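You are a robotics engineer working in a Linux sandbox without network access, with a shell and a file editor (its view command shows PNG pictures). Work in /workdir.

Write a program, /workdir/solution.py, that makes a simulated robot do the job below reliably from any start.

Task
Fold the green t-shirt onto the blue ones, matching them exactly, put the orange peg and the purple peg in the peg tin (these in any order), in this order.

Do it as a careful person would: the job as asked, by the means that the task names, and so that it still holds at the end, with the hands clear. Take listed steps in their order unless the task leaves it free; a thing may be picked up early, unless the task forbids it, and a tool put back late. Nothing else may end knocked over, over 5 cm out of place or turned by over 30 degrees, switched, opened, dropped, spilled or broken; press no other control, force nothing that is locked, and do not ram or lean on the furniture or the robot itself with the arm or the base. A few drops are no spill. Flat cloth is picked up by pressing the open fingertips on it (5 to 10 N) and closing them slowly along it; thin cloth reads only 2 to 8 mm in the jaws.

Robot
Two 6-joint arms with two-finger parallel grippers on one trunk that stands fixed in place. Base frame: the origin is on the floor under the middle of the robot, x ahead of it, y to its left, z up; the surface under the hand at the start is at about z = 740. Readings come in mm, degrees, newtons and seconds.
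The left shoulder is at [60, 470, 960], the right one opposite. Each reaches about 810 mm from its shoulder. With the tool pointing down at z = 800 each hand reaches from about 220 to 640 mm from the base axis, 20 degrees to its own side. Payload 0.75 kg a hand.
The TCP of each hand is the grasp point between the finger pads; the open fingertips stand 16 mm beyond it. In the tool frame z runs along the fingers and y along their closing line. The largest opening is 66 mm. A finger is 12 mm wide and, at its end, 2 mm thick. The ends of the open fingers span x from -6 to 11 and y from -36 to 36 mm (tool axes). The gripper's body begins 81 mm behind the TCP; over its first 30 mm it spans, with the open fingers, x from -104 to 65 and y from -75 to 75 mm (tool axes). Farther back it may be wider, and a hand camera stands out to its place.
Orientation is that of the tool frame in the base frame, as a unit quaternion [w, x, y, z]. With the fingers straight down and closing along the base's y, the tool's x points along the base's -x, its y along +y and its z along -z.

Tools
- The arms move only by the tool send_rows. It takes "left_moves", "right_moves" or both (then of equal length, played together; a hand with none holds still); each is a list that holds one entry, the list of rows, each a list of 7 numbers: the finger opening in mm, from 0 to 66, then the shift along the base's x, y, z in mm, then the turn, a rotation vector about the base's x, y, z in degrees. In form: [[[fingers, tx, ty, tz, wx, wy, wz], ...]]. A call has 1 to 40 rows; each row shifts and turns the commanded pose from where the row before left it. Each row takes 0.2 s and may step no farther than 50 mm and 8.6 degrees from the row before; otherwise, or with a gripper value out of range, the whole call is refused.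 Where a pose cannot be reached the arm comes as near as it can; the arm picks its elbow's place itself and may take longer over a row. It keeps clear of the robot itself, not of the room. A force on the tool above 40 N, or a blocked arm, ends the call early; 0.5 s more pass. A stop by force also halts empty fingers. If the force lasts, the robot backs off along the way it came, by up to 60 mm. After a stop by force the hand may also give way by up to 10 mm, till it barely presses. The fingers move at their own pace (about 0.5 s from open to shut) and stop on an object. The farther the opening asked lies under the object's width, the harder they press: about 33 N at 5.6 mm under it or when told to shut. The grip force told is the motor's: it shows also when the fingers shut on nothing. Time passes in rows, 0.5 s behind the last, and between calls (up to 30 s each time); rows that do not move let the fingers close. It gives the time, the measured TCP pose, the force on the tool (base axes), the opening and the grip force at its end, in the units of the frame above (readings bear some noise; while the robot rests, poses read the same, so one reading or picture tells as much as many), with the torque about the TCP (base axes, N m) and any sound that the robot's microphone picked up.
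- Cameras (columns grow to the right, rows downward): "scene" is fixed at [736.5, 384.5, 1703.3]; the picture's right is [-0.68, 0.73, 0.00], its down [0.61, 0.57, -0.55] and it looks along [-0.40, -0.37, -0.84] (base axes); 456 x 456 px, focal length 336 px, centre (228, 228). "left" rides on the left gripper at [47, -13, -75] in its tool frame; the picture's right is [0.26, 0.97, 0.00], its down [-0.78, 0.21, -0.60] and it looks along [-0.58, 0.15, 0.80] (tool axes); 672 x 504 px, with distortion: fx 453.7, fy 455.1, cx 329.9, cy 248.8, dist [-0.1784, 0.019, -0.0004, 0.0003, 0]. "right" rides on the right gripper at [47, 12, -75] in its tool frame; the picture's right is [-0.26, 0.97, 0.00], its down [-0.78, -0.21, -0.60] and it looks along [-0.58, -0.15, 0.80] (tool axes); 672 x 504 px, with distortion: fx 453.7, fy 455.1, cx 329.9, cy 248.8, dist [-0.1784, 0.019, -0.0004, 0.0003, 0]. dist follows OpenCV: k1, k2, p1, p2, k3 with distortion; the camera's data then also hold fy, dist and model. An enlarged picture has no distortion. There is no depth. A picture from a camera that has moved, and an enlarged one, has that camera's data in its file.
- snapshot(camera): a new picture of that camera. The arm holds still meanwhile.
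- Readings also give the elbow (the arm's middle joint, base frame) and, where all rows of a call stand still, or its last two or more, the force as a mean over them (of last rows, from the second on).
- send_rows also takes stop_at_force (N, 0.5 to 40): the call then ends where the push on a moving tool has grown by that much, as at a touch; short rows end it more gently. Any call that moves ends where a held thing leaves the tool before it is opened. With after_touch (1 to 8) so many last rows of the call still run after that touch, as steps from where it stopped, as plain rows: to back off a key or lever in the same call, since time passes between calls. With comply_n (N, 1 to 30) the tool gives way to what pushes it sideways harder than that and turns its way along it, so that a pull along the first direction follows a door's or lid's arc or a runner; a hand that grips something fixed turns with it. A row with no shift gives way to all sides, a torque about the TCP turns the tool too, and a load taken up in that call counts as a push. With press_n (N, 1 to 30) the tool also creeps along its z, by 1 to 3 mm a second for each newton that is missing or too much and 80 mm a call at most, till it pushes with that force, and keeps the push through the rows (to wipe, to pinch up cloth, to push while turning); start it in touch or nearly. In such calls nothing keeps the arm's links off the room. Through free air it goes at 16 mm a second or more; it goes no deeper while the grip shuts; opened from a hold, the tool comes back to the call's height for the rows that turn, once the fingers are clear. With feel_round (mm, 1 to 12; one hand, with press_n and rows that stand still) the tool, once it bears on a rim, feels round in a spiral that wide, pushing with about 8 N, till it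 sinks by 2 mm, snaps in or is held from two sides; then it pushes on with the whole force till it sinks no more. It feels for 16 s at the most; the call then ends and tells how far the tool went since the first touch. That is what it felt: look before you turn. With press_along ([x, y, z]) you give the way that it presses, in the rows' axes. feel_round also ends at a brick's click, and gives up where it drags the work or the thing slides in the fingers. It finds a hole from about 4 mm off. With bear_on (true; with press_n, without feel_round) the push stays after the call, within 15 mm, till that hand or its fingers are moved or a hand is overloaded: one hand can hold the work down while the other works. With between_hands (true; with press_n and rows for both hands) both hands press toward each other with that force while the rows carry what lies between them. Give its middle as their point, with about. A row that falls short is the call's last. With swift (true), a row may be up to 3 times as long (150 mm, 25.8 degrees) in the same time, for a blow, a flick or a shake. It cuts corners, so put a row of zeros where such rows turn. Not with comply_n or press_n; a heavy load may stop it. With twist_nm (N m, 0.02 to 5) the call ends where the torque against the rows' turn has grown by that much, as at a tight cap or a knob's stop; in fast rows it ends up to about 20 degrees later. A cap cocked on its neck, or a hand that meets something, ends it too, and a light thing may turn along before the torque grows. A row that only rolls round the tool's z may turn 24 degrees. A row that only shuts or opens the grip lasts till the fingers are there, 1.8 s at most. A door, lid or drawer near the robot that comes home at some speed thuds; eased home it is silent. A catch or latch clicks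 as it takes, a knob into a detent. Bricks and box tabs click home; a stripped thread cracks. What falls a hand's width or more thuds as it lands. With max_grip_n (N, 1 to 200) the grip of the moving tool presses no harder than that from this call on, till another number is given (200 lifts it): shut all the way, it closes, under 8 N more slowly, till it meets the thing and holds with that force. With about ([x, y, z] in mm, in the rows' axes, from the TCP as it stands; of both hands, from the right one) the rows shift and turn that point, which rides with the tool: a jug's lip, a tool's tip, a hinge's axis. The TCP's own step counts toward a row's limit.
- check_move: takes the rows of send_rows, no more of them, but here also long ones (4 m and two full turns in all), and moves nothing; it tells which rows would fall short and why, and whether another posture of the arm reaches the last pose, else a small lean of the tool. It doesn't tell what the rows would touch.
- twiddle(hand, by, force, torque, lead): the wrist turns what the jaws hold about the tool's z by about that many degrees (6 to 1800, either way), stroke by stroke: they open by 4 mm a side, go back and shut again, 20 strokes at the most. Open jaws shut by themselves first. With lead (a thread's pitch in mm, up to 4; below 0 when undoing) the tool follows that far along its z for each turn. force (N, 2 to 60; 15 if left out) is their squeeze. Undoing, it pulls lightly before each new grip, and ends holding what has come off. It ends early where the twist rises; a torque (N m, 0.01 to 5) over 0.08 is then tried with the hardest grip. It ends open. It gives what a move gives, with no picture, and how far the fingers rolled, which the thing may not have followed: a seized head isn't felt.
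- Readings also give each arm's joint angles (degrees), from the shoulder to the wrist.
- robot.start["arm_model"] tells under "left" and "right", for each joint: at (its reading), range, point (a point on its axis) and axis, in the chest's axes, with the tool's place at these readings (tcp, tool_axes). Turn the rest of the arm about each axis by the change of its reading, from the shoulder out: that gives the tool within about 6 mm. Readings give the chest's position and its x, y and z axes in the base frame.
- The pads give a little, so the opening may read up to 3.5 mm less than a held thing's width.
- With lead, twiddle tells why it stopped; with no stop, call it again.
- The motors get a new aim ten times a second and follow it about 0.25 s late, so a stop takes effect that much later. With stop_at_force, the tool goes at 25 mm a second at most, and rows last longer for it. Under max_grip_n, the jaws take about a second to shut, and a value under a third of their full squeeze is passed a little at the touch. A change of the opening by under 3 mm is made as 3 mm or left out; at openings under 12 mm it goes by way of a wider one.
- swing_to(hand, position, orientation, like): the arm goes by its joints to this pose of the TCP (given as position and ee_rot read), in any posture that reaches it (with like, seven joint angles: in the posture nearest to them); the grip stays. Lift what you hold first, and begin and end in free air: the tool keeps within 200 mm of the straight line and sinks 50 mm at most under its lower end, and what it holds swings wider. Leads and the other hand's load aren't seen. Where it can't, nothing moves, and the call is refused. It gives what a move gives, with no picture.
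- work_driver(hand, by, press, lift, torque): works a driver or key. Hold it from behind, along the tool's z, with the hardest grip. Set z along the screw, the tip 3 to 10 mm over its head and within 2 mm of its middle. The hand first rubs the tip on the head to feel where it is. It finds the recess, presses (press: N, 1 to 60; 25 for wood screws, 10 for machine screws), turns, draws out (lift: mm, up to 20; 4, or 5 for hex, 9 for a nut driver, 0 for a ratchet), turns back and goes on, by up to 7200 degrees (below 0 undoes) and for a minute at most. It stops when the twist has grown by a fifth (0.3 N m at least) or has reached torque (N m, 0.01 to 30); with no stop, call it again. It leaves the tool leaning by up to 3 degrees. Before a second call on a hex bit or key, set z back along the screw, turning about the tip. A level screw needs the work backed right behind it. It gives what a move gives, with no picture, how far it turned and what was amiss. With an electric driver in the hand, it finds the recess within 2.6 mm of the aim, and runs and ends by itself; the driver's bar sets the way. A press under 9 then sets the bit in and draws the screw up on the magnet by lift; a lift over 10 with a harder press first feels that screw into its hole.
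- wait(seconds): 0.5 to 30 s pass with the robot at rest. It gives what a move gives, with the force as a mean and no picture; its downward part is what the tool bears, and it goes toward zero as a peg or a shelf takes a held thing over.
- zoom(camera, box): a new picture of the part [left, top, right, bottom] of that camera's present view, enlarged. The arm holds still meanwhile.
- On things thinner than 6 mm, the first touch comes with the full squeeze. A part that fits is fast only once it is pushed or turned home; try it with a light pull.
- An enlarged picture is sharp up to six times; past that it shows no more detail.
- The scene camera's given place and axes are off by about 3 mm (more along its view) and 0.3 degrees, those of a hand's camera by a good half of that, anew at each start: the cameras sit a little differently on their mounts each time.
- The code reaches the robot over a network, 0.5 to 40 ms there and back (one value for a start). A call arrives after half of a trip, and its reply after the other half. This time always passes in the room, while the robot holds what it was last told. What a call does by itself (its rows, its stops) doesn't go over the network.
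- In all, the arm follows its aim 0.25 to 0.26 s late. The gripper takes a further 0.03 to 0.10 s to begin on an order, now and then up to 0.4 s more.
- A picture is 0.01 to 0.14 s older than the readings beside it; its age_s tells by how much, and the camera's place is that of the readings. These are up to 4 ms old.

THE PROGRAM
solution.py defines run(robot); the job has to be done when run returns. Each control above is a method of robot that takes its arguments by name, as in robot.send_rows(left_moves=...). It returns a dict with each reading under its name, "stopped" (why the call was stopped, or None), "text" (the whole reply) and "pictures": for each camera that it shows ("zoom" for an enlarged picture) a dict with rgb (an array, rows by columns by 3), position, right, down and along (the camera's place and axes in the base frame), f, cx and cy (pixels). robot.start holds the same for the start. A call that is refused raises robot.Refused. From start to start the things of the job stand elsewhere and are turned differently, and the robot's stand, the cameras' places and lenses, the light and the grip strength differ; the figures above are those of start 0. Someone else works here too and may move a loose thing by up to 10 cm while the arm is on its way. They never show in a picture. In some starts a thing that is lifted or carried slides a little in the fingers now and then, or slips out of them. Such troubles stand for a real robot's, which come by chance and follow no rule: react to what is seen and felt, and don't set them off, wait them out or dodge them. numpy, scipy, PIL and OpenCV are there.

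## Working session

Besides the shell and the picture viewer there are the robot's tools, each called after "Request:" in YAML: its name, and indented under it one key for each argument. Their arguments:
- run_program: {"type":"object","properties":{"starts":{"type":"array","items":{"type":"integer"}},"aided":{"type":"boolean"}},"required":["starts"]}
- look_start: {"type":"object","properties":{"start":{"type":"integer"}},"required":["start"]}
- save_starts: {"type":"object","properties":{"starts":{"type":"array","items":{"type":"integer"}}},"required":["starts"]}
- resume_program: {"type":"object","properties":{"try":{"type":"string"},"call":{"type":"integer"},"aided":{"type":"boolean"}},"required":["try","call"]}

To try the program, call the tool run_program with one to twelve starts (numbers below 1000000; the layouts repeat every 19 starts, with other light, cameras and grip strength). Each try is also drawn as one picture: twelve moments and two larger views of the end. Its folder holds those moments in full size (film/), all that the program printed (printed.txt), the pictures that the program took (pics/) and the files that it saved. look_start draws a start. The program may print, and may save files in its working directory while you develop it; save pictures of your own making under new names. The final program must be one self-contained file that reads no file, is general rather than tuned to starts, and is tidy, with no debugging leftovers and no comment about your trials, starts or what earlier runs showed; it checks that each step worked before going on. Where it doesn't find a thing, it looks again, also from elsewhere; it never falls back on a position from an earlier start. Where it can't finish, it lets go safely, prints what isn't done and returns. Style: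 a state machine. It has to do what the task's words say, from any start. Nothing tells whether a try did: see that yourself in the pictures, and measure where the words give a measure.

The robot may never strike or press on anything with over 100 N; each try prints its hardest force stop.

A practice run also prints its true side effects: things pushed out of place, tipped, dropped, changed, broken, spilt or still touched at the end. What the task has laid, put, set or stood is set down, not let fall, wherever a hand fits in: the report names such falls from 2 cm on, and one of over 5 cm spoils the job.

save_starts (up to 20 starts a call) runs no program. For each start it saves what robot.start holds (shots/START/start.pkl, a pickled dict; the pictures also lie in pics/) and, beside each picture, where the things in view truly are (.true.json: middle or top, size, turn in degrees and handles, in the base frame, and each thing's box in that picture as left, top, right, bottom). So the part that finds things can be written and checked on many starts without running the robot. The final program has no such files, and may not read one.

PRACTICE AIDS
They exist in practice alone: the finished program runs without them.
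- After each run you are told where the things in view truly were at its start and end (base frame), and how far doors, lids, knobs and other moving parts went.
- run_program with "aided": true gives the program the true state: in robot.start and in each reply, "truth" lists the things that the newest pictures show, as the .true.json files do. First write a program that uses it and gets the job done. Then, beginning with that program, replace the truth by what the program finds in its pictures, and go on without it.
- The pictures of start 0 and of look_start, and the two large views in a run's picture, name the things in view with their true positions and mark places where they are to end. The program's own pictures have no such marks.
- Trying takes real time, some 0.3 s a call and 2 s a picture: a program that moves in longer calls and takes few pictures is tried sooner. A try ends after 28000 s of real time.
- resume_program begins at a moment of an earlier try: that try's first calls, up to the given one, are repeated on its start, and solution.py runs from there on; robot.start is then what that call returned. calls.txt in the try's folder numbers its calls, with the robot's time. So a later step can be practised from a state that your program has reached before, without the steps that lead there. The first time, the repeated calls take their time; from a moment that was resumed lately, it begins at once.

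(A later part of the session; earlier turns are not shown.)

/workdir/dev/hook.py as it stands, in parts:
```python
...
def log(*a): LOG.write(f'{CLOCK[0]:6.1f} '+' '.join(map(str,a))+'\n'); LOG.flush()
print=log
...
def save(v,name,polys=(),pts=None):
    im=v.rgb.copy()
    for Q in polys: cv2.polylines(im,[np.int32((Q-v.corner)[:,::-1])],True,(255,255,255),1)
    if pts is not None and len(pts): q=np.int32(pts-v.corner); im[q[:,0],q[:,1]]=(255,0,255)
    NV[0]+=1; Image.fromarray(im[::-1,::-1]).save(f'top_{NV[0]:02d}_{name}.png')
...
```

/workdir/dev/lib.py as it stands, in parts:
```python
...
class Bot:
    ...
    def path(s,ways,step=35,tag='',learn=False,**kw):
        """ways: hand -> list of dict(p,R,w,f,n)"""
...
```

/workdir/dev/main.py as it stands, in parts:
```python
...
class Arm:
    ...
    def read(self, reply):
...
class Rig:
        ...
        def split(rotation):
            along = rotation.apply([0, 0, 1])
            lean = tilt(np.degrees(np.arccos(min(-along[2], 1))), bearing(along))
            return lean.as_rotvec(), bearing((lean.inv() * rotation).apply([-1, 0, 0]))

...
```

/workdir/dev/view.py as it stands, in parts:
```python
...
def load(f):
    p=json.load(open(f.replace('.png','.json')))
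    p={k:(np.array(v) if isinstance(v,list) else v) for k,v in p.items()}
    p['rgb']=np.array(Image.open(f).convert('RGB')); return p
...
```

View /workdir/pics/v.png

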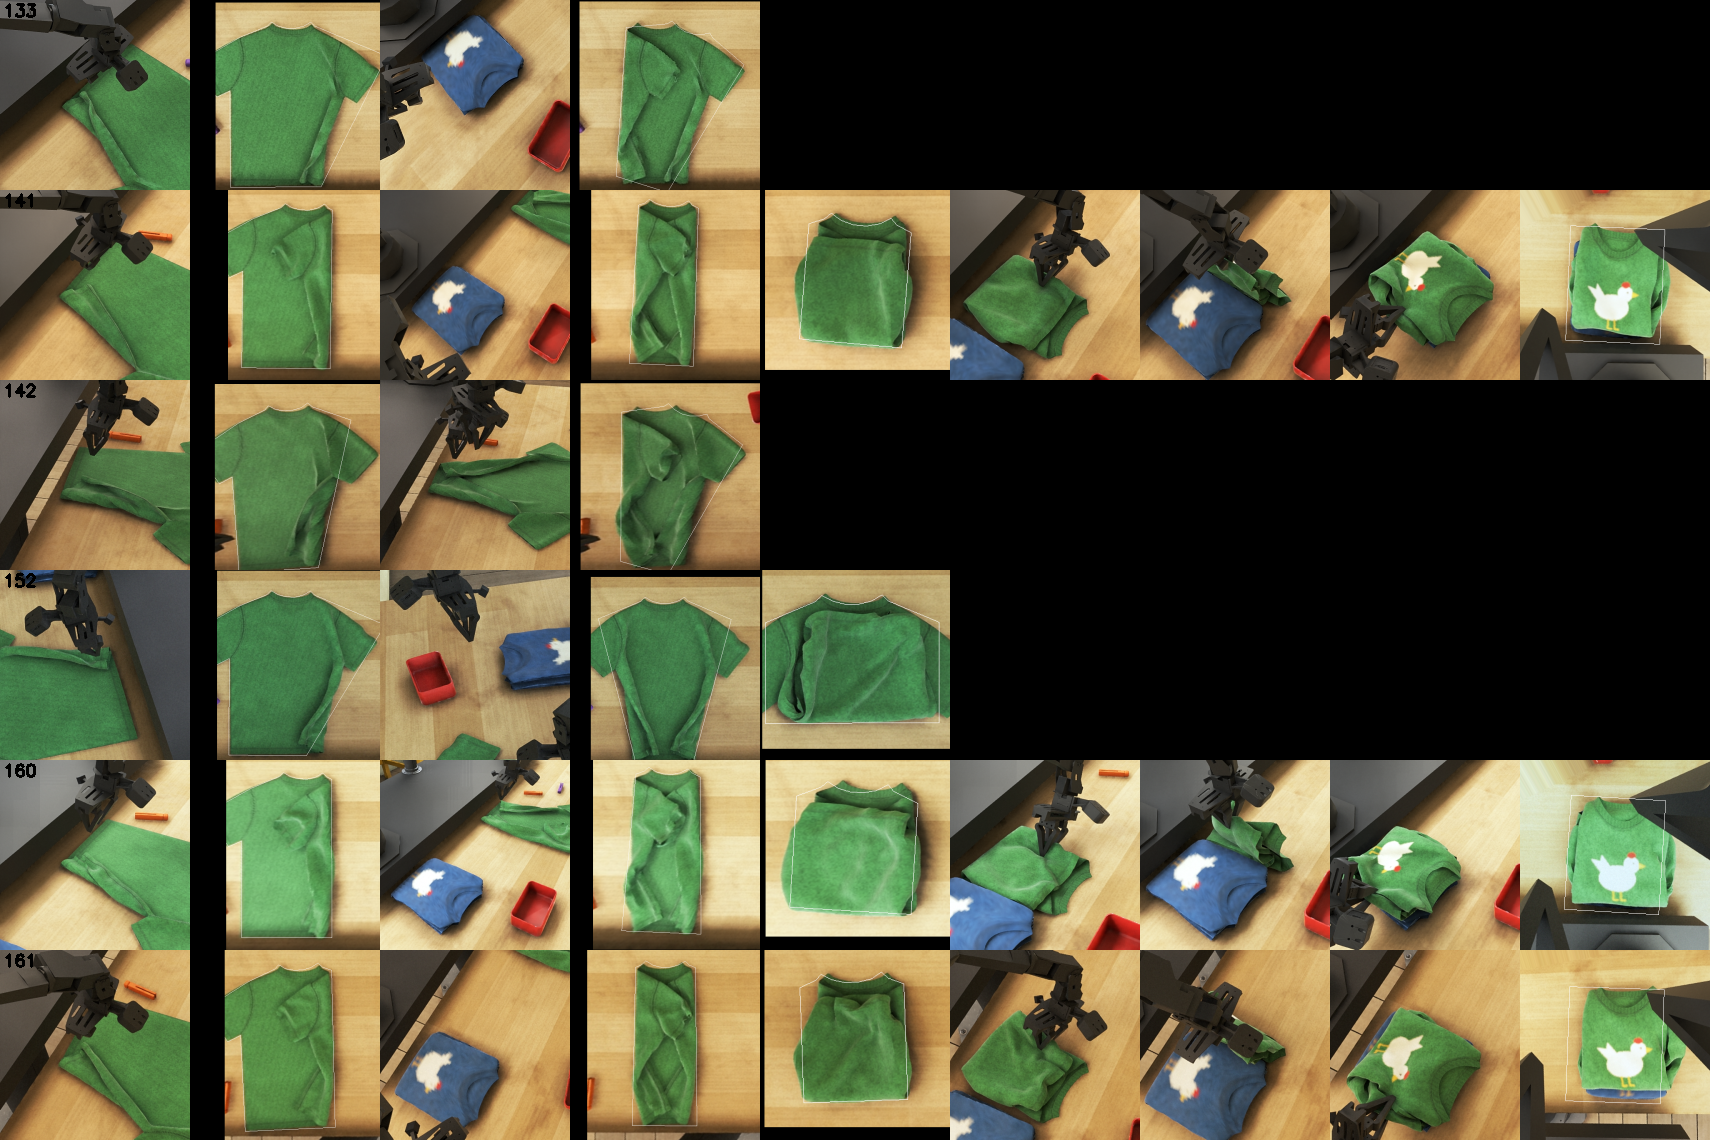

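```bash
cd /workdir; python3 dev/seq.py 026 134,153,137,156,140,159 200x6 one_side strip packet grabbed laid end; python3 - <<'E'
import sys; sys.path.insert(0,'/workdir/dev')
from view import *
import os
print(os.listdir('/workdir/runs/026_start137/film'))
a=Image.open('/workdir/pics/v.png').crop((0,0,1200,400))
b=Image.open('/workdir/pics/v.png')
W=Image.new('RGB',(1700,800)); W.paste(a,(0,0))
for i in range(4): W.paste(b.crop((0,400+200*i,200,600+200*i)),(1250+200*(i%2),200*(i//2)))
for i,k in enumerate((137,156,140,159)):
    f=sorted(glob.glob(f'/workdir/runs/026_start{k}/film/*'))
    im=Image.open(f[-1]).convert('RGB'); im.thumbnail((420,400)); W.paste(im,(425*i,400))
W.save('/workdir/pics/v.png')
E
```

```text
['05_24s.png', '09_43s.png', '03_11s.png', '07_36s.png', '02_11s.png', '01_5s.png', '00_0s.png', '06_30s.png', '08_43s.png', '10_49s.png', '11_53s.png', '04_19s.png']
```

View /workdir/pics/v.png

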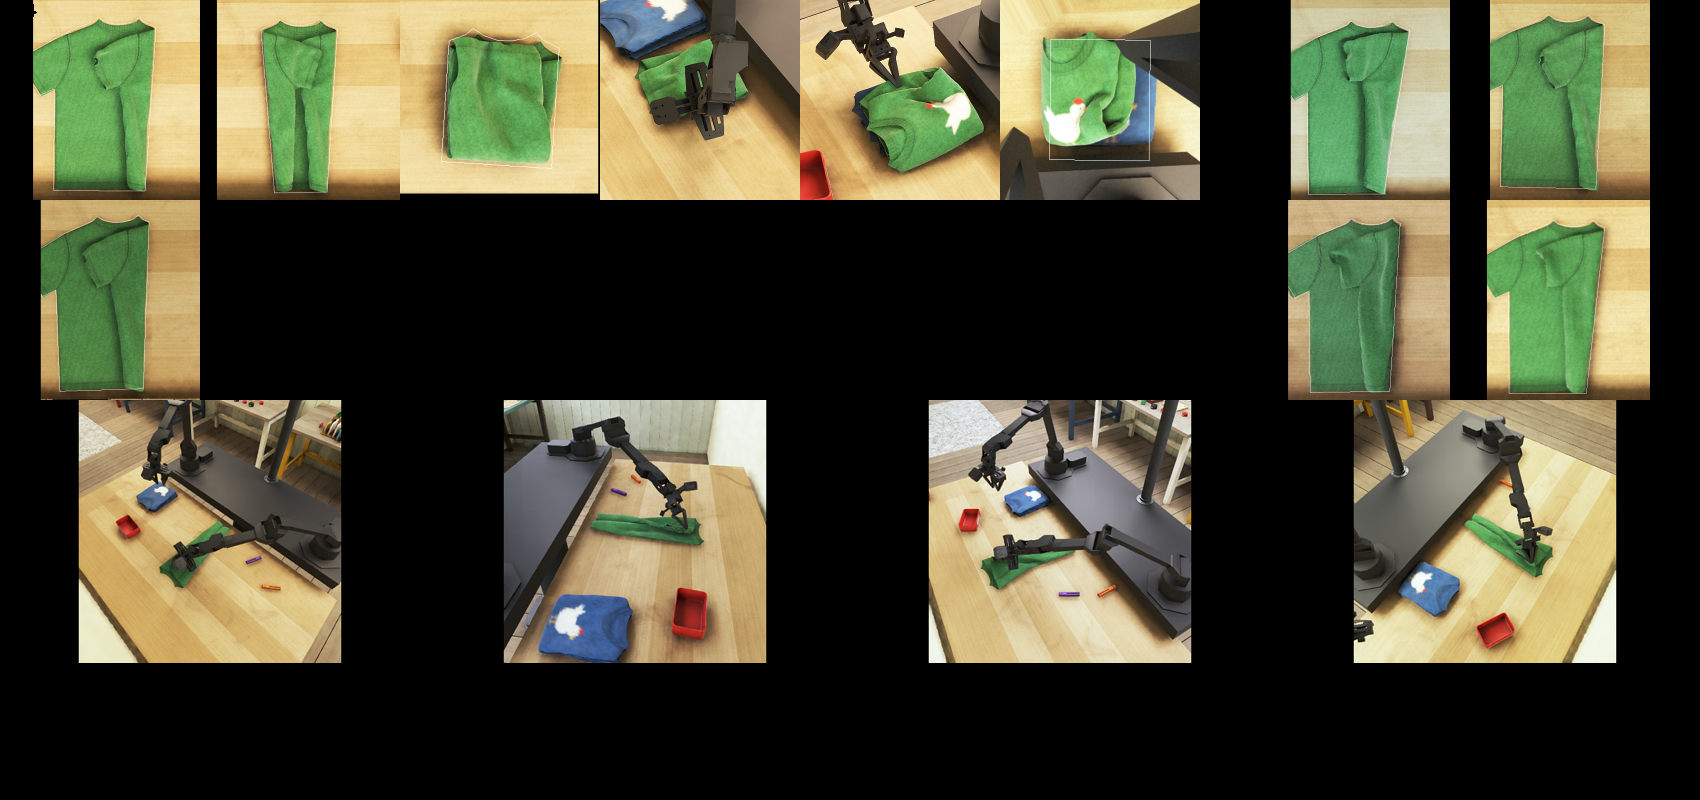

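```bash
cd /workdir
for k in 134 153; do awk '/SEE strip/{f=1} f' runs/026_start$k/log.txt | grep -vE "park|travel|hover|STATE" | cut -c1-160; done; python3 dev/seq.py 026 134,153 240x7 strip rising falling halved packet packet:-1 shift:-1 grabbed over leaning laid end end:1 shift:2
```

```text
  41.4 SEE strip (204,-18,0.5) [ 69. 425. 100.] share 1.00 | true hem [214, -76, 752] [215, 38, 752] neck [627, -24, 742] top 770
  45.3 SEE edge 13
  46.7   touch_down<pinch r tip=[255. -66. 755.] e=[6. 7. 5.] Fz=2 w=47.6 
  48.2   touch_down<pinch r tip=[256. -63. 744.] e=[7. 9. 3.] Fz=8 w=47.2 press 
  50.0   pinch<fold_hem r tip=[253. -41. 745.] e=[8. 8. 3.] Fz=9 w=7.8 press 
  52.3   fold_hem<run r tip=[252. -46. 756.] e=[2. 9. 0.] Fz=1 w=7.0 
  56.4 SEE edge -8
  57.8   touch_down<pinch l tip=[247.  57. 749.] e=[-1. -2. -1.] Fz=2 w=47.6 
  59.4   touch_down<pinch l tip=[247.  57. 742.] e=[-1. -2.  6.] Fz=14 w=48.0 press 
  61.1   pinch<fold_hem l tip=[249.  25. 744.] e=[  5. -10.   3.] Fz=8 w=7.0 press 
  63.5   fold_hem<run l tip=[251.  32. 754.] e=[ 1. -9. -2.] Fz=1 w=3.9 
  67.0   fold_hem<run r tip=[373. -48. 868.] e=[5. 6. 3.] Fz=1 w=7.0 
  67.0   fold_hem<run l tip=[375.  35. 868.] e=[ 8. -7.  3.] Fz=2 w=3.9 
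  67.0 NOTE rising | true hem [349, -40, 910] [370, 26, 904] neck [613, -34, 742] top 921 blue [307, -436] -89
  69.8   fold_hem<run r tip=[526. -48. 843.] e=[ 5.  4. -2.] Fz=1 w=7.0 
  69.8   fold_hem<run l tip=[525.  37. 842.] e=[ 5. -6. -2.] Fz=2 w=3.9 
  69.8 NOTE falling | true hem [542, -34, 871] [554, 26, 876] neck [613, -34, 742] top 889 blue [307, -436] -89
  72.3   fold_hem<run r tip=[570. -45. 771.] e=[ 3.  7. -4.] Fz=2 w=7.0 
  72.3   fold_hem<run l tip=[569.  39. 772.] e=[ 3. -5. -3.] Fz=2 w=3.9 
  72.3 NOTE halved | true hem [603, -45, 771] [612, 35, 780] neck [613, -34, 742] top 821 blue [307, -436] -89
  74.9   fold_hem<run r tip=[ 573. -128.  852.] e=[ -2.   3. -13.] Fz=-3 w=24.2 
  74.9   fold_hem<run l tip=[571. 120. 855.] e=[ -1.  -3. -10.] Fz=-2 w=24.2 
  82.3 SEE blue scene (317,-429,-0.7) | true [307.0, -436.0, 771.0] -89.0
  84.4 SEE packet (534,-19,-3.6) [94. 91. 94.] share 0.96 | true hem [603, -68, 759] [620, 39, 760] neck [612, -41, 742] top 800
  89.7   touch_down<bring_alongside r tip=[536. -17. 759.] e=[2. 2. 0.] Fz=3 w=65.5 
  91.3   touch_down<bring_alongside r tip=[538. -14. 757.] e=[5. 5. 8.] Fz=8 w=65.5 press 
  96.6   bring_alongside<run r tip=[ 323. -220.  750.] e=[13. 13.  2.] Fz=11 w=65.5 press 
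  98.0   bring_alongside<run r tip=[ 328. -216.  813.] e=[ 5.  4. -7.] Fz=-3 w=65.5 
  99.9 SEE packet (327,-222,-4.9) [94. 91. 94.] share 0.96 | true hem [394, -274, 759] [414, -170, 759] neck [403, -248, 742] top 799
 103.4 SEE edge -6
 105.0   touch_down<pinch r tip=[ 336. -131.  767.] e=[5. 5. 1.] Fz=2 w=65.5 
 106.6   touch_down<pinch r tip=[ 336. -131.  754.] e=[4. 5. 1.] Fz=6 w=65.1 press 
 108.3   pinch<stack r tip=[ 334. -157.  742.] e=[5. 7. 7.] Fz=8 w=4.7 
 108.3 NOTE grabbed | true hem [395, -277, 758] [414, -172, 761] neck [403, -248, 742] top 800 blue [307, -436] -89
 112.2   stack<run r tip=[ 318. -326.  858.] e=[-1. -0. -7.] Fz=-2 w=4.3 
 112.2 NOTE over | true hem [393, -303, 752] [393, -346, 855] neck [399, -289, 772] top 881 blue [307, -436] -89
 114.5   stack<run r tip=[ 315. -422.  849.] e=[ 1.  7. -6.] Fz=0 w=4.3 
 114.5 NOTE leaning | true hem [388, -325, 767] [381, -429, 825] neck [391, -335, 798] top 874 blue [307, -436] -89
 116.4   stack<run r tip=[ 325. -487.  802.] e=[11. -0. -6.] Fz=2 w=3.9 
 116.4 NOTE laid | true hem [400, -353, 777] [395, -476, 788] neck [405, -369, 799] top 863 blue [309, -454] -93
 119.0   stack<run r tip=[ 316. -546.  920.] e=[3. 2. 1.] Fz=-2 w=23.8 
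 124.8 SEE end (340,-407,1.0) [94. 91. 94.] share 0.72 | true hem [401, -353, 775] [396, -475, 788] neck [406, -367, 799] top 850
 124.8    END centre on pile [24. 22.] yaw 1.7 extent [-89. -71.] [130. 112.] blue [309, -454] -93
 130.2 SEE end (332,-381,-1.6) [112.  84. 112.] share 0.76 | true hem [401, -353, 775] [396, -475, 788] neck [406, -367, 799] top 850
 130.2    END centre on pile [15. 48.] yaw -0.9 extent [-107.  -67.] [116. 160.] blue [309, -454] -93
 130.2 TROUBLE dev stop
  58.3 SEE strip (213,4,-0.0) [ 65. 427.  96.] share 0.99 | true hem [230, -54, 758] [237, 54, 760] neck [644, -9, 742] top 771
  62.2 SEE edge 9
  63.5   touch_down<pinch r tip=[262. -46. 754.] e=[4. 6. 4.] Fz=1 w=47.5 
  65.0   touch_down<pinch r tip=[263. -44. 745.] e=[5. 8. 3.] Fz=8 w=47.2 press 
  66.8   pinch<fold_hem r tip=[261. -23. 746.] e=[7. 6. 4.] Fz=8 w=5.6 press 
  69.3   fold_hem<run r tip=[261. -28. 755.] e=[ 1.  6. -1.] Fz=1 w=5.0 
  73.5 SEE edge -5
  74.8   touch_down<pinch l tip=[259.  73. 749.] e=[ 1. -1. -1.] Fz=2 w=47.2 
  76.4   touch_down<pinch l tip=[259.  73. 742.] e=[ 1. -1.  6.] Fz=14 w=47.9 press 
  78.1   pinch<fold_hem l tip=[261.  43. 744.] e=[ 7. -7.  3.] Fz=8 w=7.6 press 
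  80.4   fold_hem<run l tip=[263.  52. 752.] e=[ 3. -3. -4.] Fz=2 w=6.3 
  83.9   fold_hem<run r tip=[382. -29. 868.] e=[6. 5. 3.] Fz=3 w=5.0 
  83.9   fold_hem<run l tip=[385.  53. 866.] e=[ 9. -2.  1.] Fz=2 w=6.3 
  83.9 NOTE rising | true hem [361, -29, 903] [387, 50, 899] neck [630, -18, 742] top 912 blue [307, -436] -89
  87.0   fold_hem<run r tip=[533. -33. 845.] e=[3. 1. 0.] Fz=2 w=5.0 
  87.0   fold_hem<run l tip=[536.  55. 840.] e=[ 6.  0. -4.] Fz=1 w=5.9 
  87.0 NOTE falling | true hem [543, -25, 869] [564, 50, 868] neck [630, -18, 742] top 887 blue [307, -436] -89
  89.4   fold_hem<run r tip=[577. -31. 773.] e=[ 2.  3. -2.] Fz=3 w=5.0 
  89.4   fold_hem<run l tip=[579.  55. 770.] e=[ 4.  0. -5.] Fz=1 w=5.9 
  89.4 NOTE halved | true hem [601, -32, 777] [617, 56, 775] neck [630, -18, 742] top 802 blue [307, -436] -89
  92.0   fold_hem<run r tip=[ 579. -116.  856.] e=[-4. -2. -9.] Fz=-2 w=24.1 
  92.0   fold_hem<run l tip=[583. 136. 854.] e=[  1.   1. -11.] Fz=-2 w=24.1 
  98.4 SEE blue scene (312,-429,-1.6) | true [307.0, -436.0, 771.0] -89.0
 100.4 SEE packet (536,-3,-2.5) [92. 92. 92.] share 0.90 | true hem [603, -46, 761] [618, 50, 766] neck [627, -26, 742] top 795
 105.0   touch_down<bring_alongside r tip=[536.  -1. 759.] e=[-1.  2. -0.] Fz=4 w=65.7 
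 106.5   touch_down<bring_alongside r tip=[538.   1. 757.] e=[ 2.  5. 10.] Fz=9 w=65.7 press 
 112.2   bring_alongside<run r tip=[ 327. -214.  749.] e=[17. 20.  2.] Fz=13 w=65.3 press 
 113.6   bring_alongside<run r tip=[ 336. -205.  814.] e=[ 9.  9. -6.] Fz=-2 w=65.7 
 115.3 SEE packet (329,-217,-3.4) [91. 93. 91.] share 0.88 | true hem [399, -258, 760] [409, -170, 765] neck [420, -239, 742] top 793
 119.2 SEE edge -9
 120.8   touch_down<pinch r tip=[ 337. -126.  767.] e=[5. 6. 2.] Fz=2 w=65.7 
 122.3   touch_down<pinch r tip=[ 337. -126.  754.] e=[5. 6. 1.] Fz=5 w=65.0 press 
 124.5   pinch<stack r tip=[ 335. -168.  738.] e=[5. 6. 4.] Fz=5 w=7.6 
 124.5 NOTE grabbed | true hem [400, -265, 759] [406, -192, 766] neck [421, -244, 742] top 793 blue [307, -436] -89
 128.3   stack<run r tip=[ 319. -323.  842.] e=[ 3. -0. -6.] Fz=-2 w=6.9 
 128.3 NOTE over | true hem [395, -320, 760] [388, -346, 839] neck [412, -307, 779] top 879 blue [307, -436] -89
 130.4   stack<run r tip=[ 316. -414.  837.] e=[ 6.  4. -6.] Fz=1 w=6.9 
 130.4 NOTE leaning | true hem [388, -322, 768] [377, -424, 820] neck [399, -346, 796] top 873 blue [307, -436] -89
 132.0   stack<run r tip=[ 324. -478.  804.] e=[15. -5. -4.] Fz=1 w=6.9 
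 132.0 NOTE laid | true hem [398, -359, 783] [385, -477, 790] neck [410, -398, 797] top 846 blue [308, -463] -94
 134.6   stack<run r tip=[ 312. -537.  918.] e=[ 4. -4. -1.] Fz=-2 w=23.8 
 140.0 SEE end (342,-406,4.8) [85. 95. 85.] share 0.76 | true hem [398, -357, 776] [388, -476, 787] neck [412, -390, 796] top 823
 140.0    END centre on pile [29. 24.] yaw 6.5 extent [-88. -75.] [141. 113.] blue [308, -463] -94
 146.0 SEE end (327,-395,-3.3) [118.  81. 118.] share 0.63 | true hem [398, -357, 776] [388, -476, 787] neck [412, -390, 796] top 823
 146.0    END centre on pile [14. 34.] yaw -1.6 extent [-107. -103.] [117. 167.] blue [308, -463] -94
 146.0 TROUBLE dev stop
```

View /workdir/pics/v.png

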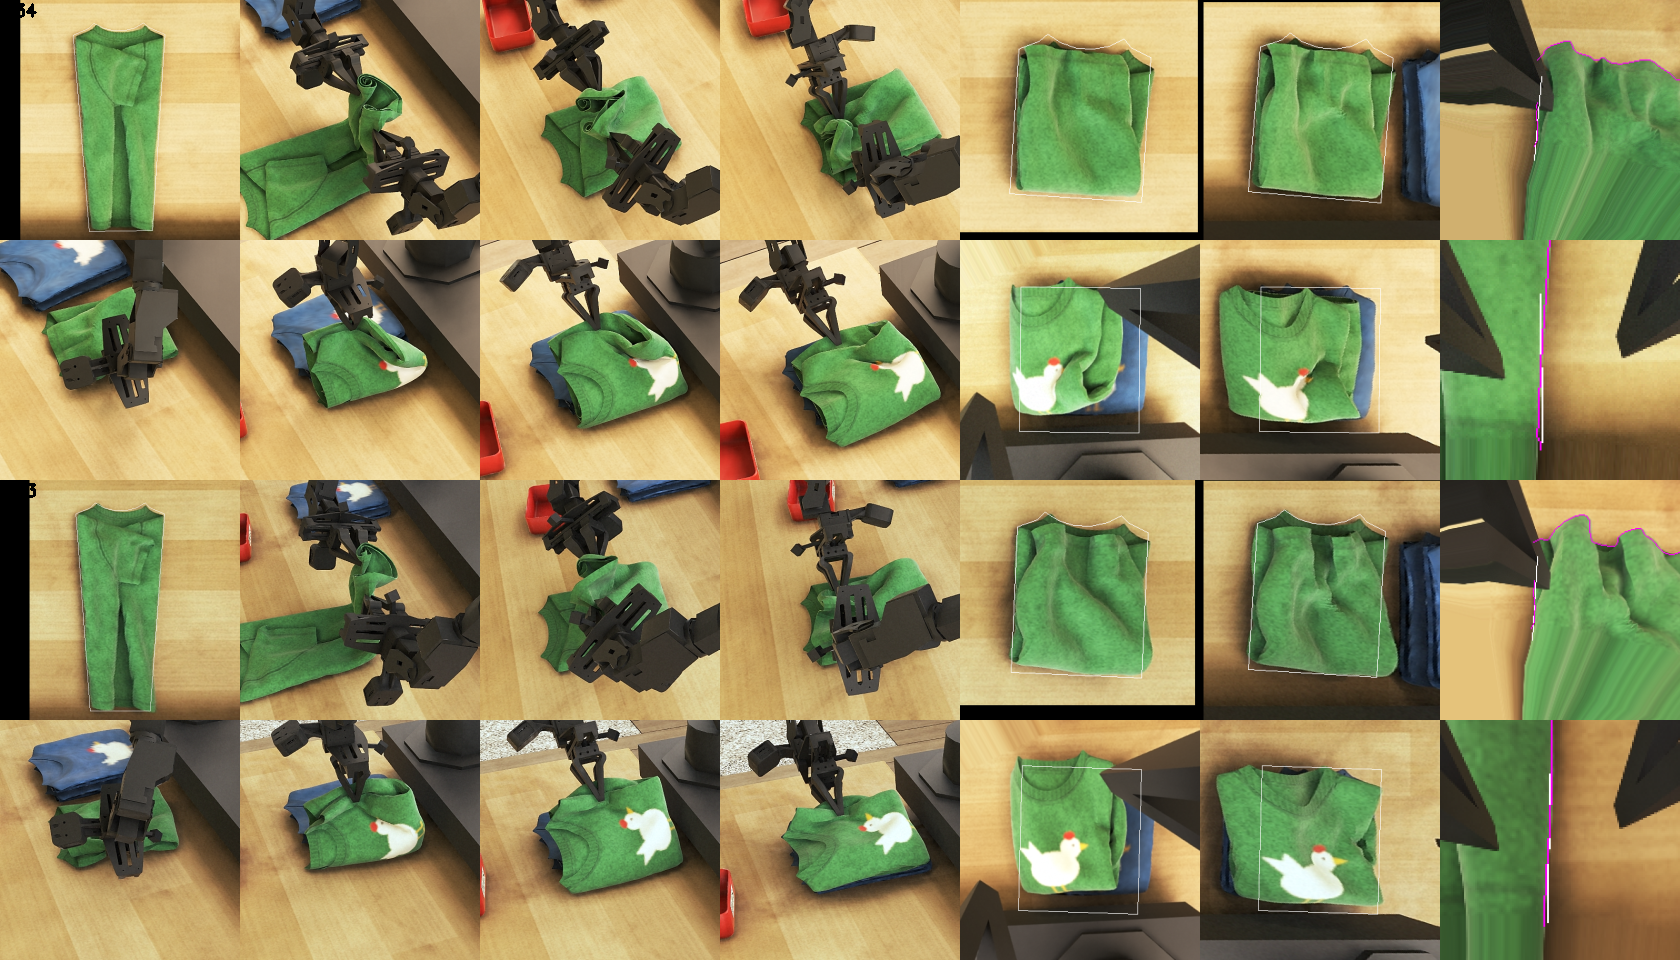

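```bash
cd /workdir; python3 dev/seq.py 026 141,160,161 290x6 packet:-1 shift:-1 leaning laid end end:1; cp pics/v.png /tmp/a.png; python3 dev/seq.py 025 122,123,126,127,128 290x6 end; python3 -c "
from PIL import Image
a=Image.open('/tmp/a.png');b=Image.open('/workdir/pics/v.png');W=Image.new('RGB',(a.width,a.height+b.height));W.paste(a,(0,0));W.paste(b,(0,a.height));W.save('/workdir/pics/v.png')"; for k in 141 160 161; do awk '/STATE STACK/{f=1} f' runs/026_start$k/log.txt | grep -E "pinch<|END|grabbed|edge" | cut -c1-140; done; python3 - <<'E'
import glob,re,ast,numpy as np
for d in sorted(glob.glob('/workdir/runs/02[56]_*')):
    L=open(d+'/log.txt').read().split('\n'); o=[]
    for n in ('SEE strip','NOTE rising','NOTE halved','SEE packet'):
        l=[x for x in L if n in x and 'neck' in x]
        if l: o.append(np.array(ast.literal_eval(re.search(r'neck (\[.*?\])',l[0]).group(1))[:2]))
    if len(o)==4: print(d[-12:],*[x-o[0] for x in o[1:]],end=' | ')
E
```

```text
 145.1 SEE edge 3
 150.0   pinch<stack r tip=[ 319. -179.  748.] e=[5. 7. 8.] Fz=4 w=6.5 
 150.0 NOTE grabbed | true hem [378, -292, 752] [360, -202, 751] neck [421, -231, 742] top 782 blue [304, -436] -93
 165.7    END centre on pile [ 13. -10.] yaw -6.8 extent [-110. -111.] [121.  93.] blue [304, -436] -93
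 172.6    END centre on pile [ 20. -15.] yaw -0.4 extent [-108. -118.] [132.  92.] blue [304, -436] -93
 145.9 SEE edge 17
 151.2   pinch<stack r tip=[ 322. -192.  747.] e=[6. 8. 8.] Fz=5 w=7.4 
 151.2 NOTE grabbed | true hem [382, -307, 756] [376, -200, 749] neck [422, -244, 742] top 782 blue [304, -436] -93
 166.9    END centre on pile [ 10. -14.] yaw 1.1 extent [-109. -127.] [114.  98.] blue [304, -436] -93
 172.9    END centre on pile [ 13. -15.] yaw 2.3 extent [-115. -134.] [130. 102.] blue [304, -436] -93
 144.8 SEE edge -2
 150.0   pinch<stack r tip=[ 365. -247.  748.] e=[ 7.  7. 10.] Fz=8 w=7.3 
 150.0 NOTE grabbed | true hem [399, -354, 749] [412, -272, 749] neck [452, -307, 742] top 785 blue [343, -493] -91
 165.4    END centre on pile [ 18. -33.] yaw 0.3 extent [ -92. -149.] [120.  73.] blue [343, -493] -91
 173.1    END centre on pile [20. -5.] yaw -0.5 extent [ -96. -116.] [126.  97.] blue [343, -493] -91
025_start115 [-14  -9] [-14  -9] [-15 -16] | 025_start117 [-14   1] [-14   1] [-15   1] | 025_start118 [-11  -4] [-11  -4] [-11  -5] | 025_start119 [-11 -11] [-10 -16] [-10 -33] | 025_start120 [-26   8] [-26   8] [-26  12] | 025_start121 [-5 -2] [-5 -2] [-5 -2] | 025_start122 [-4  4] [-4  4] [-4  4] | 025_start123 [-3 -1] [-3 -1] [-3 -1] | 025_start126 [-1  2] [-1  2] [-2  2] | 025_start127 [-2  3] [-2  3] [-2  3] | 025_start128 [-4  8] [-5  8] [-5  8] | 025_start129 [-7 -7] [-7 -7] [-8 -9] | 026_start134 [-14 -10] [-14 -10] [-15 -17] | 026_start141 [-2  1] [-2  1] [-2  1] | 026_start152 [-3 -2] [-3 -2] [-3 -2] | 026_start153 [-14  -9] [-14  -9] [-17 -17] | 026_start160 [-3 -4] [-3 -4] [-3 -4] | 026_start161 [-4 -2] [-4 -2] [-4 -2] | 
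```

View /workdir/pics/v.png

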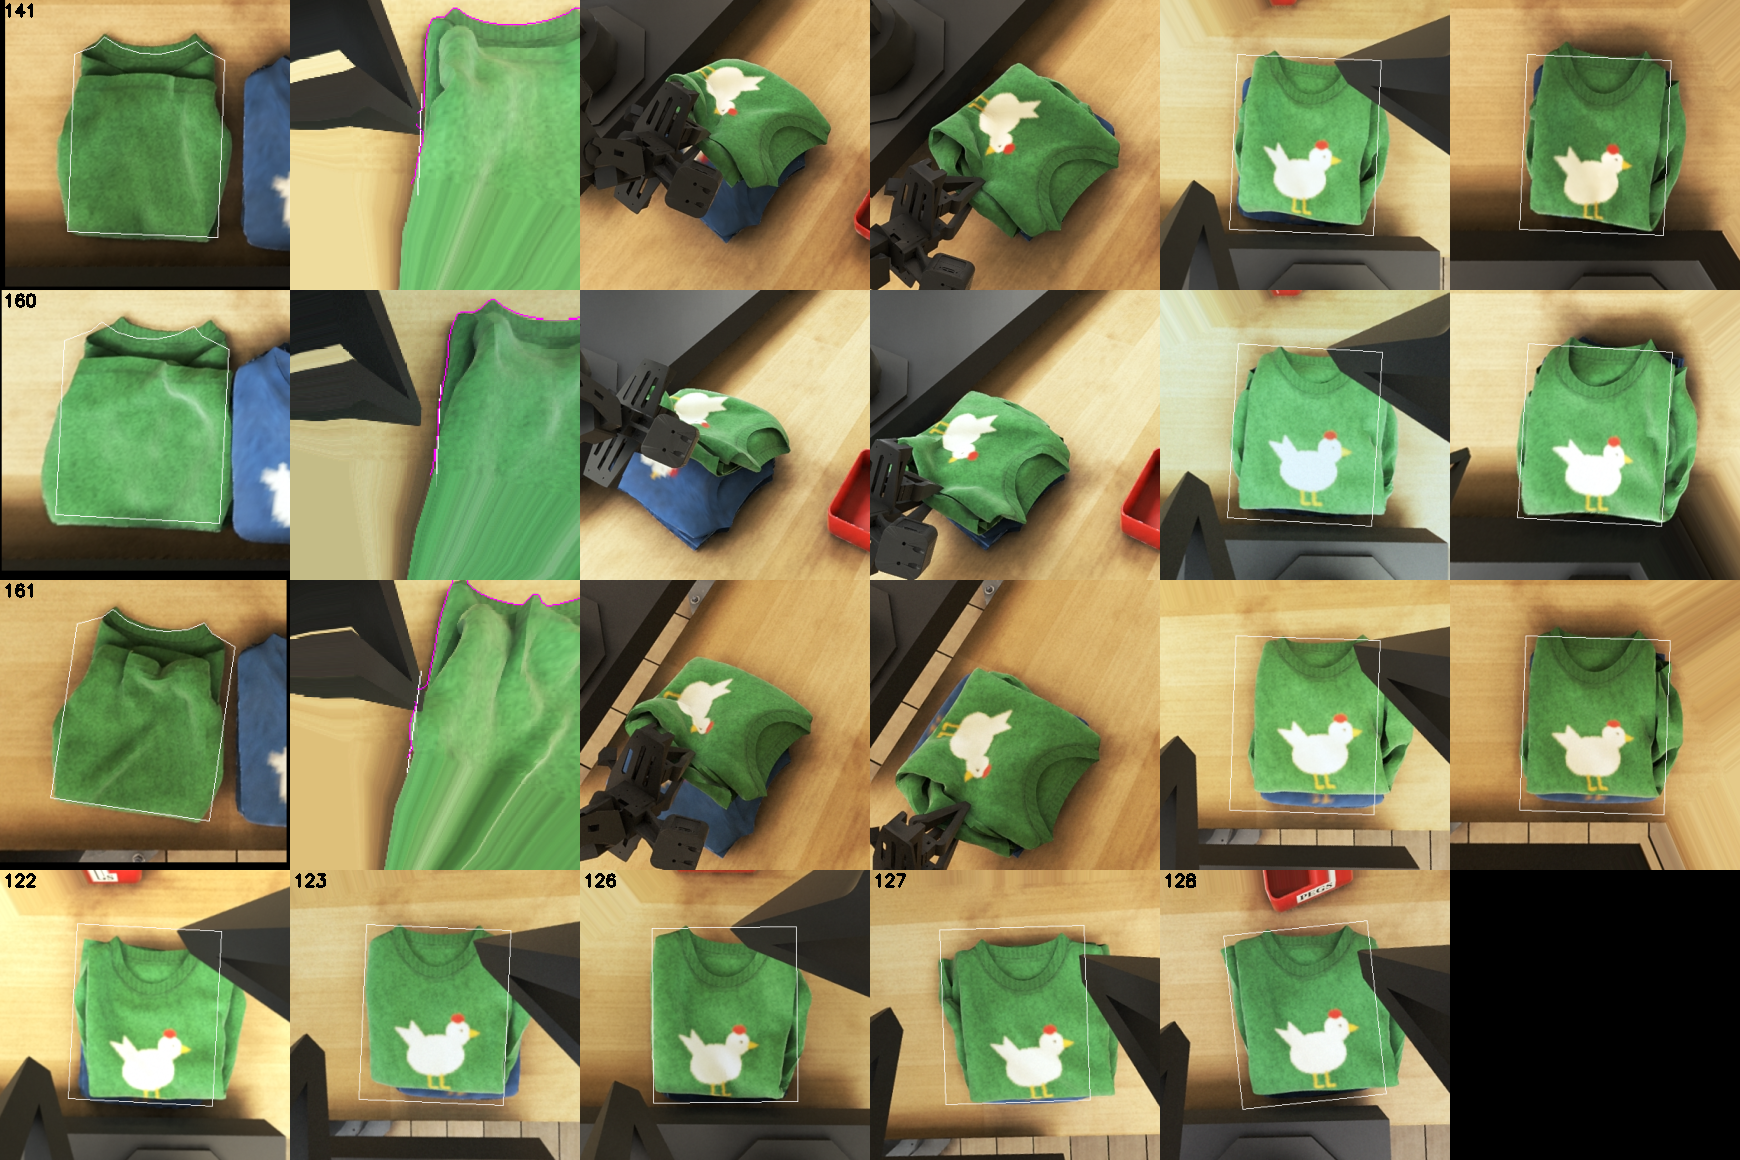

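```bash
cd /workdir; python3 - <<'E'
import glob,re,ast,json,numpy as np
R=[]
for d in sorted(glob.glob('/workdir/runs/0[12][5689]_*')):
    try: L=open(d+'/log.txt').read().split('\n')
    except: continue
    o=[]
    for n in ('SEE strip','SEE packet'):
        l=[x for x in L if n in x and 'neck' in x]
        if l: o.append(np.array(ast.literal_eval(re.search(r'neck (\[.*?\])',l[0]).group(1))[:2]))
    k=int(d.split('start')[1])
    if len(o)==2:
        c=json.load(open(d+'/pics/000_scene.json'))['position']
        R.append((k%19,d.split('/')[-1],(o[1]-o[0]).tolist(),int(c[1])))
for r in sorted(R): print(*r)
E
python3 -c "
import json,pickle
t=json.load(open('/workdir/shots/1/pics/000_scene.true.json')) if 0 else None
import glob
f=glob.glob('/workdir/shots/1/**/*scene*.true.json',recursive=True)[0]
for o in json.load(open(f)) if isinstance(json.load(open(f)),list) else json.load(open(f)).values(): 
    print(str(o)[:900])
"
```

```text
0 018_start38 [-17, 15] -880
0 026_start152 [-3, -2] 595
1 018_start1 [-276, 5] -472
1 018_start20 [-276, 25] -514
1 018_start39 [-13, -17] 422
1 018_start58 [-17, -12] 532
1 025_start115 [-15, -16] 1026
1 026_start134 [-15, -17] 705
1 026_start153 [-17, -17] 702
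2 018_start59 [-18, 7] 630
3 019_start22 [-16, 6] 434
3 025_start117 [-15, 1] -625
4 019_start4 [-13, -3] 540
4 025_start118 [-11, -5] 692
5 019_start5 [-15, -28] 681
5 025_start119 [-10, -33] 382
6 019_start6 [-18, 14] 470
6 025_start120 [-26, 12] 492
7 018_start26 [-277, 7] -857
7 018_start45 [-7, -10] -598
7 018_start64 [-10, -9] -617
7 018_start7 [-294, -12] 545
7 025_start121 [-5, -2] 471
8 019_start27 [-6, -6] -1047
8 025_start122 [-4, 4] -735
8 026_start141 [-2, 1] -578
8 026_start160 [-3, -4] -754
9 018_start28 [-279, 16] -593
9 018_start9 [-268, 18] -722
9 025_start123 [-3, -1] -477
9 026_start161 [-4, -2] -520
10 019_start10 [-7, 16] 471
11 019_start11 [-16, -6] 787
12 025_start126 [-2, 2] -913
13 019_start13 [0, 0] 510
13 025_start127 [-2, 3] -768
14 019_start14 [-1, 2] -581
14 025_start128 [-5, 8] -630
15 019_start15 [-9, -7] -843
15 025_start129 [-8, -9] 490
16 019_start16 [-7, -3] -960
18 019_start18 [-7, 2] 415
0.0
[{'name': 'green t-shirt', 'centre': [424.0, -20.0, 742.0], 'corners': [[193.0, -187.0, 742.0], [538.0, -272.0, 743.0], [539.0, 232.0, 743.0], [193.0, 146.0, 742.0]], 'top_z': 748.0, 'own_corners': [[193.0, -187.0, 742.0], [193.0, 146.0, 742.0], [539.0, 232.0, 743.0], [538.0, -272.0, 743.0]], 'lies_open': 1.0, 'neck': [627.0, -20.0, 742.0], 'box': [137, 202, 326, 357]}, {'name': 'orange peg', 'centre': [334.0, 308.0, 748.0], 'size': [88.0, 17.0, 16.0], 'yaw': -90.0, 'tilt': 0, 'foot_top_z': [740.0, 756.0], 'box': [134, 210, 153, 228]}, {'name': 'wash tin', 'top': [569.0, -369.0, 744.0], 'size': [124.0, 79.0], 'yaw': -101.0}, {'name': 'purple peg', 'centre': [605.0, 288.0, 748.0], 'size': [88.0, 17.0, 16.0], 'yaw': -101.0, 'tilt': 0, 'foot_top_z': [740.0, 756.0], 'box': [202, 174, 218, 192]}, {'name': 'folded blue t-shirt', 'centre': [307.0, -436.0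, 771.0], 'size': [189.0, 229.0, 21.0], '
```

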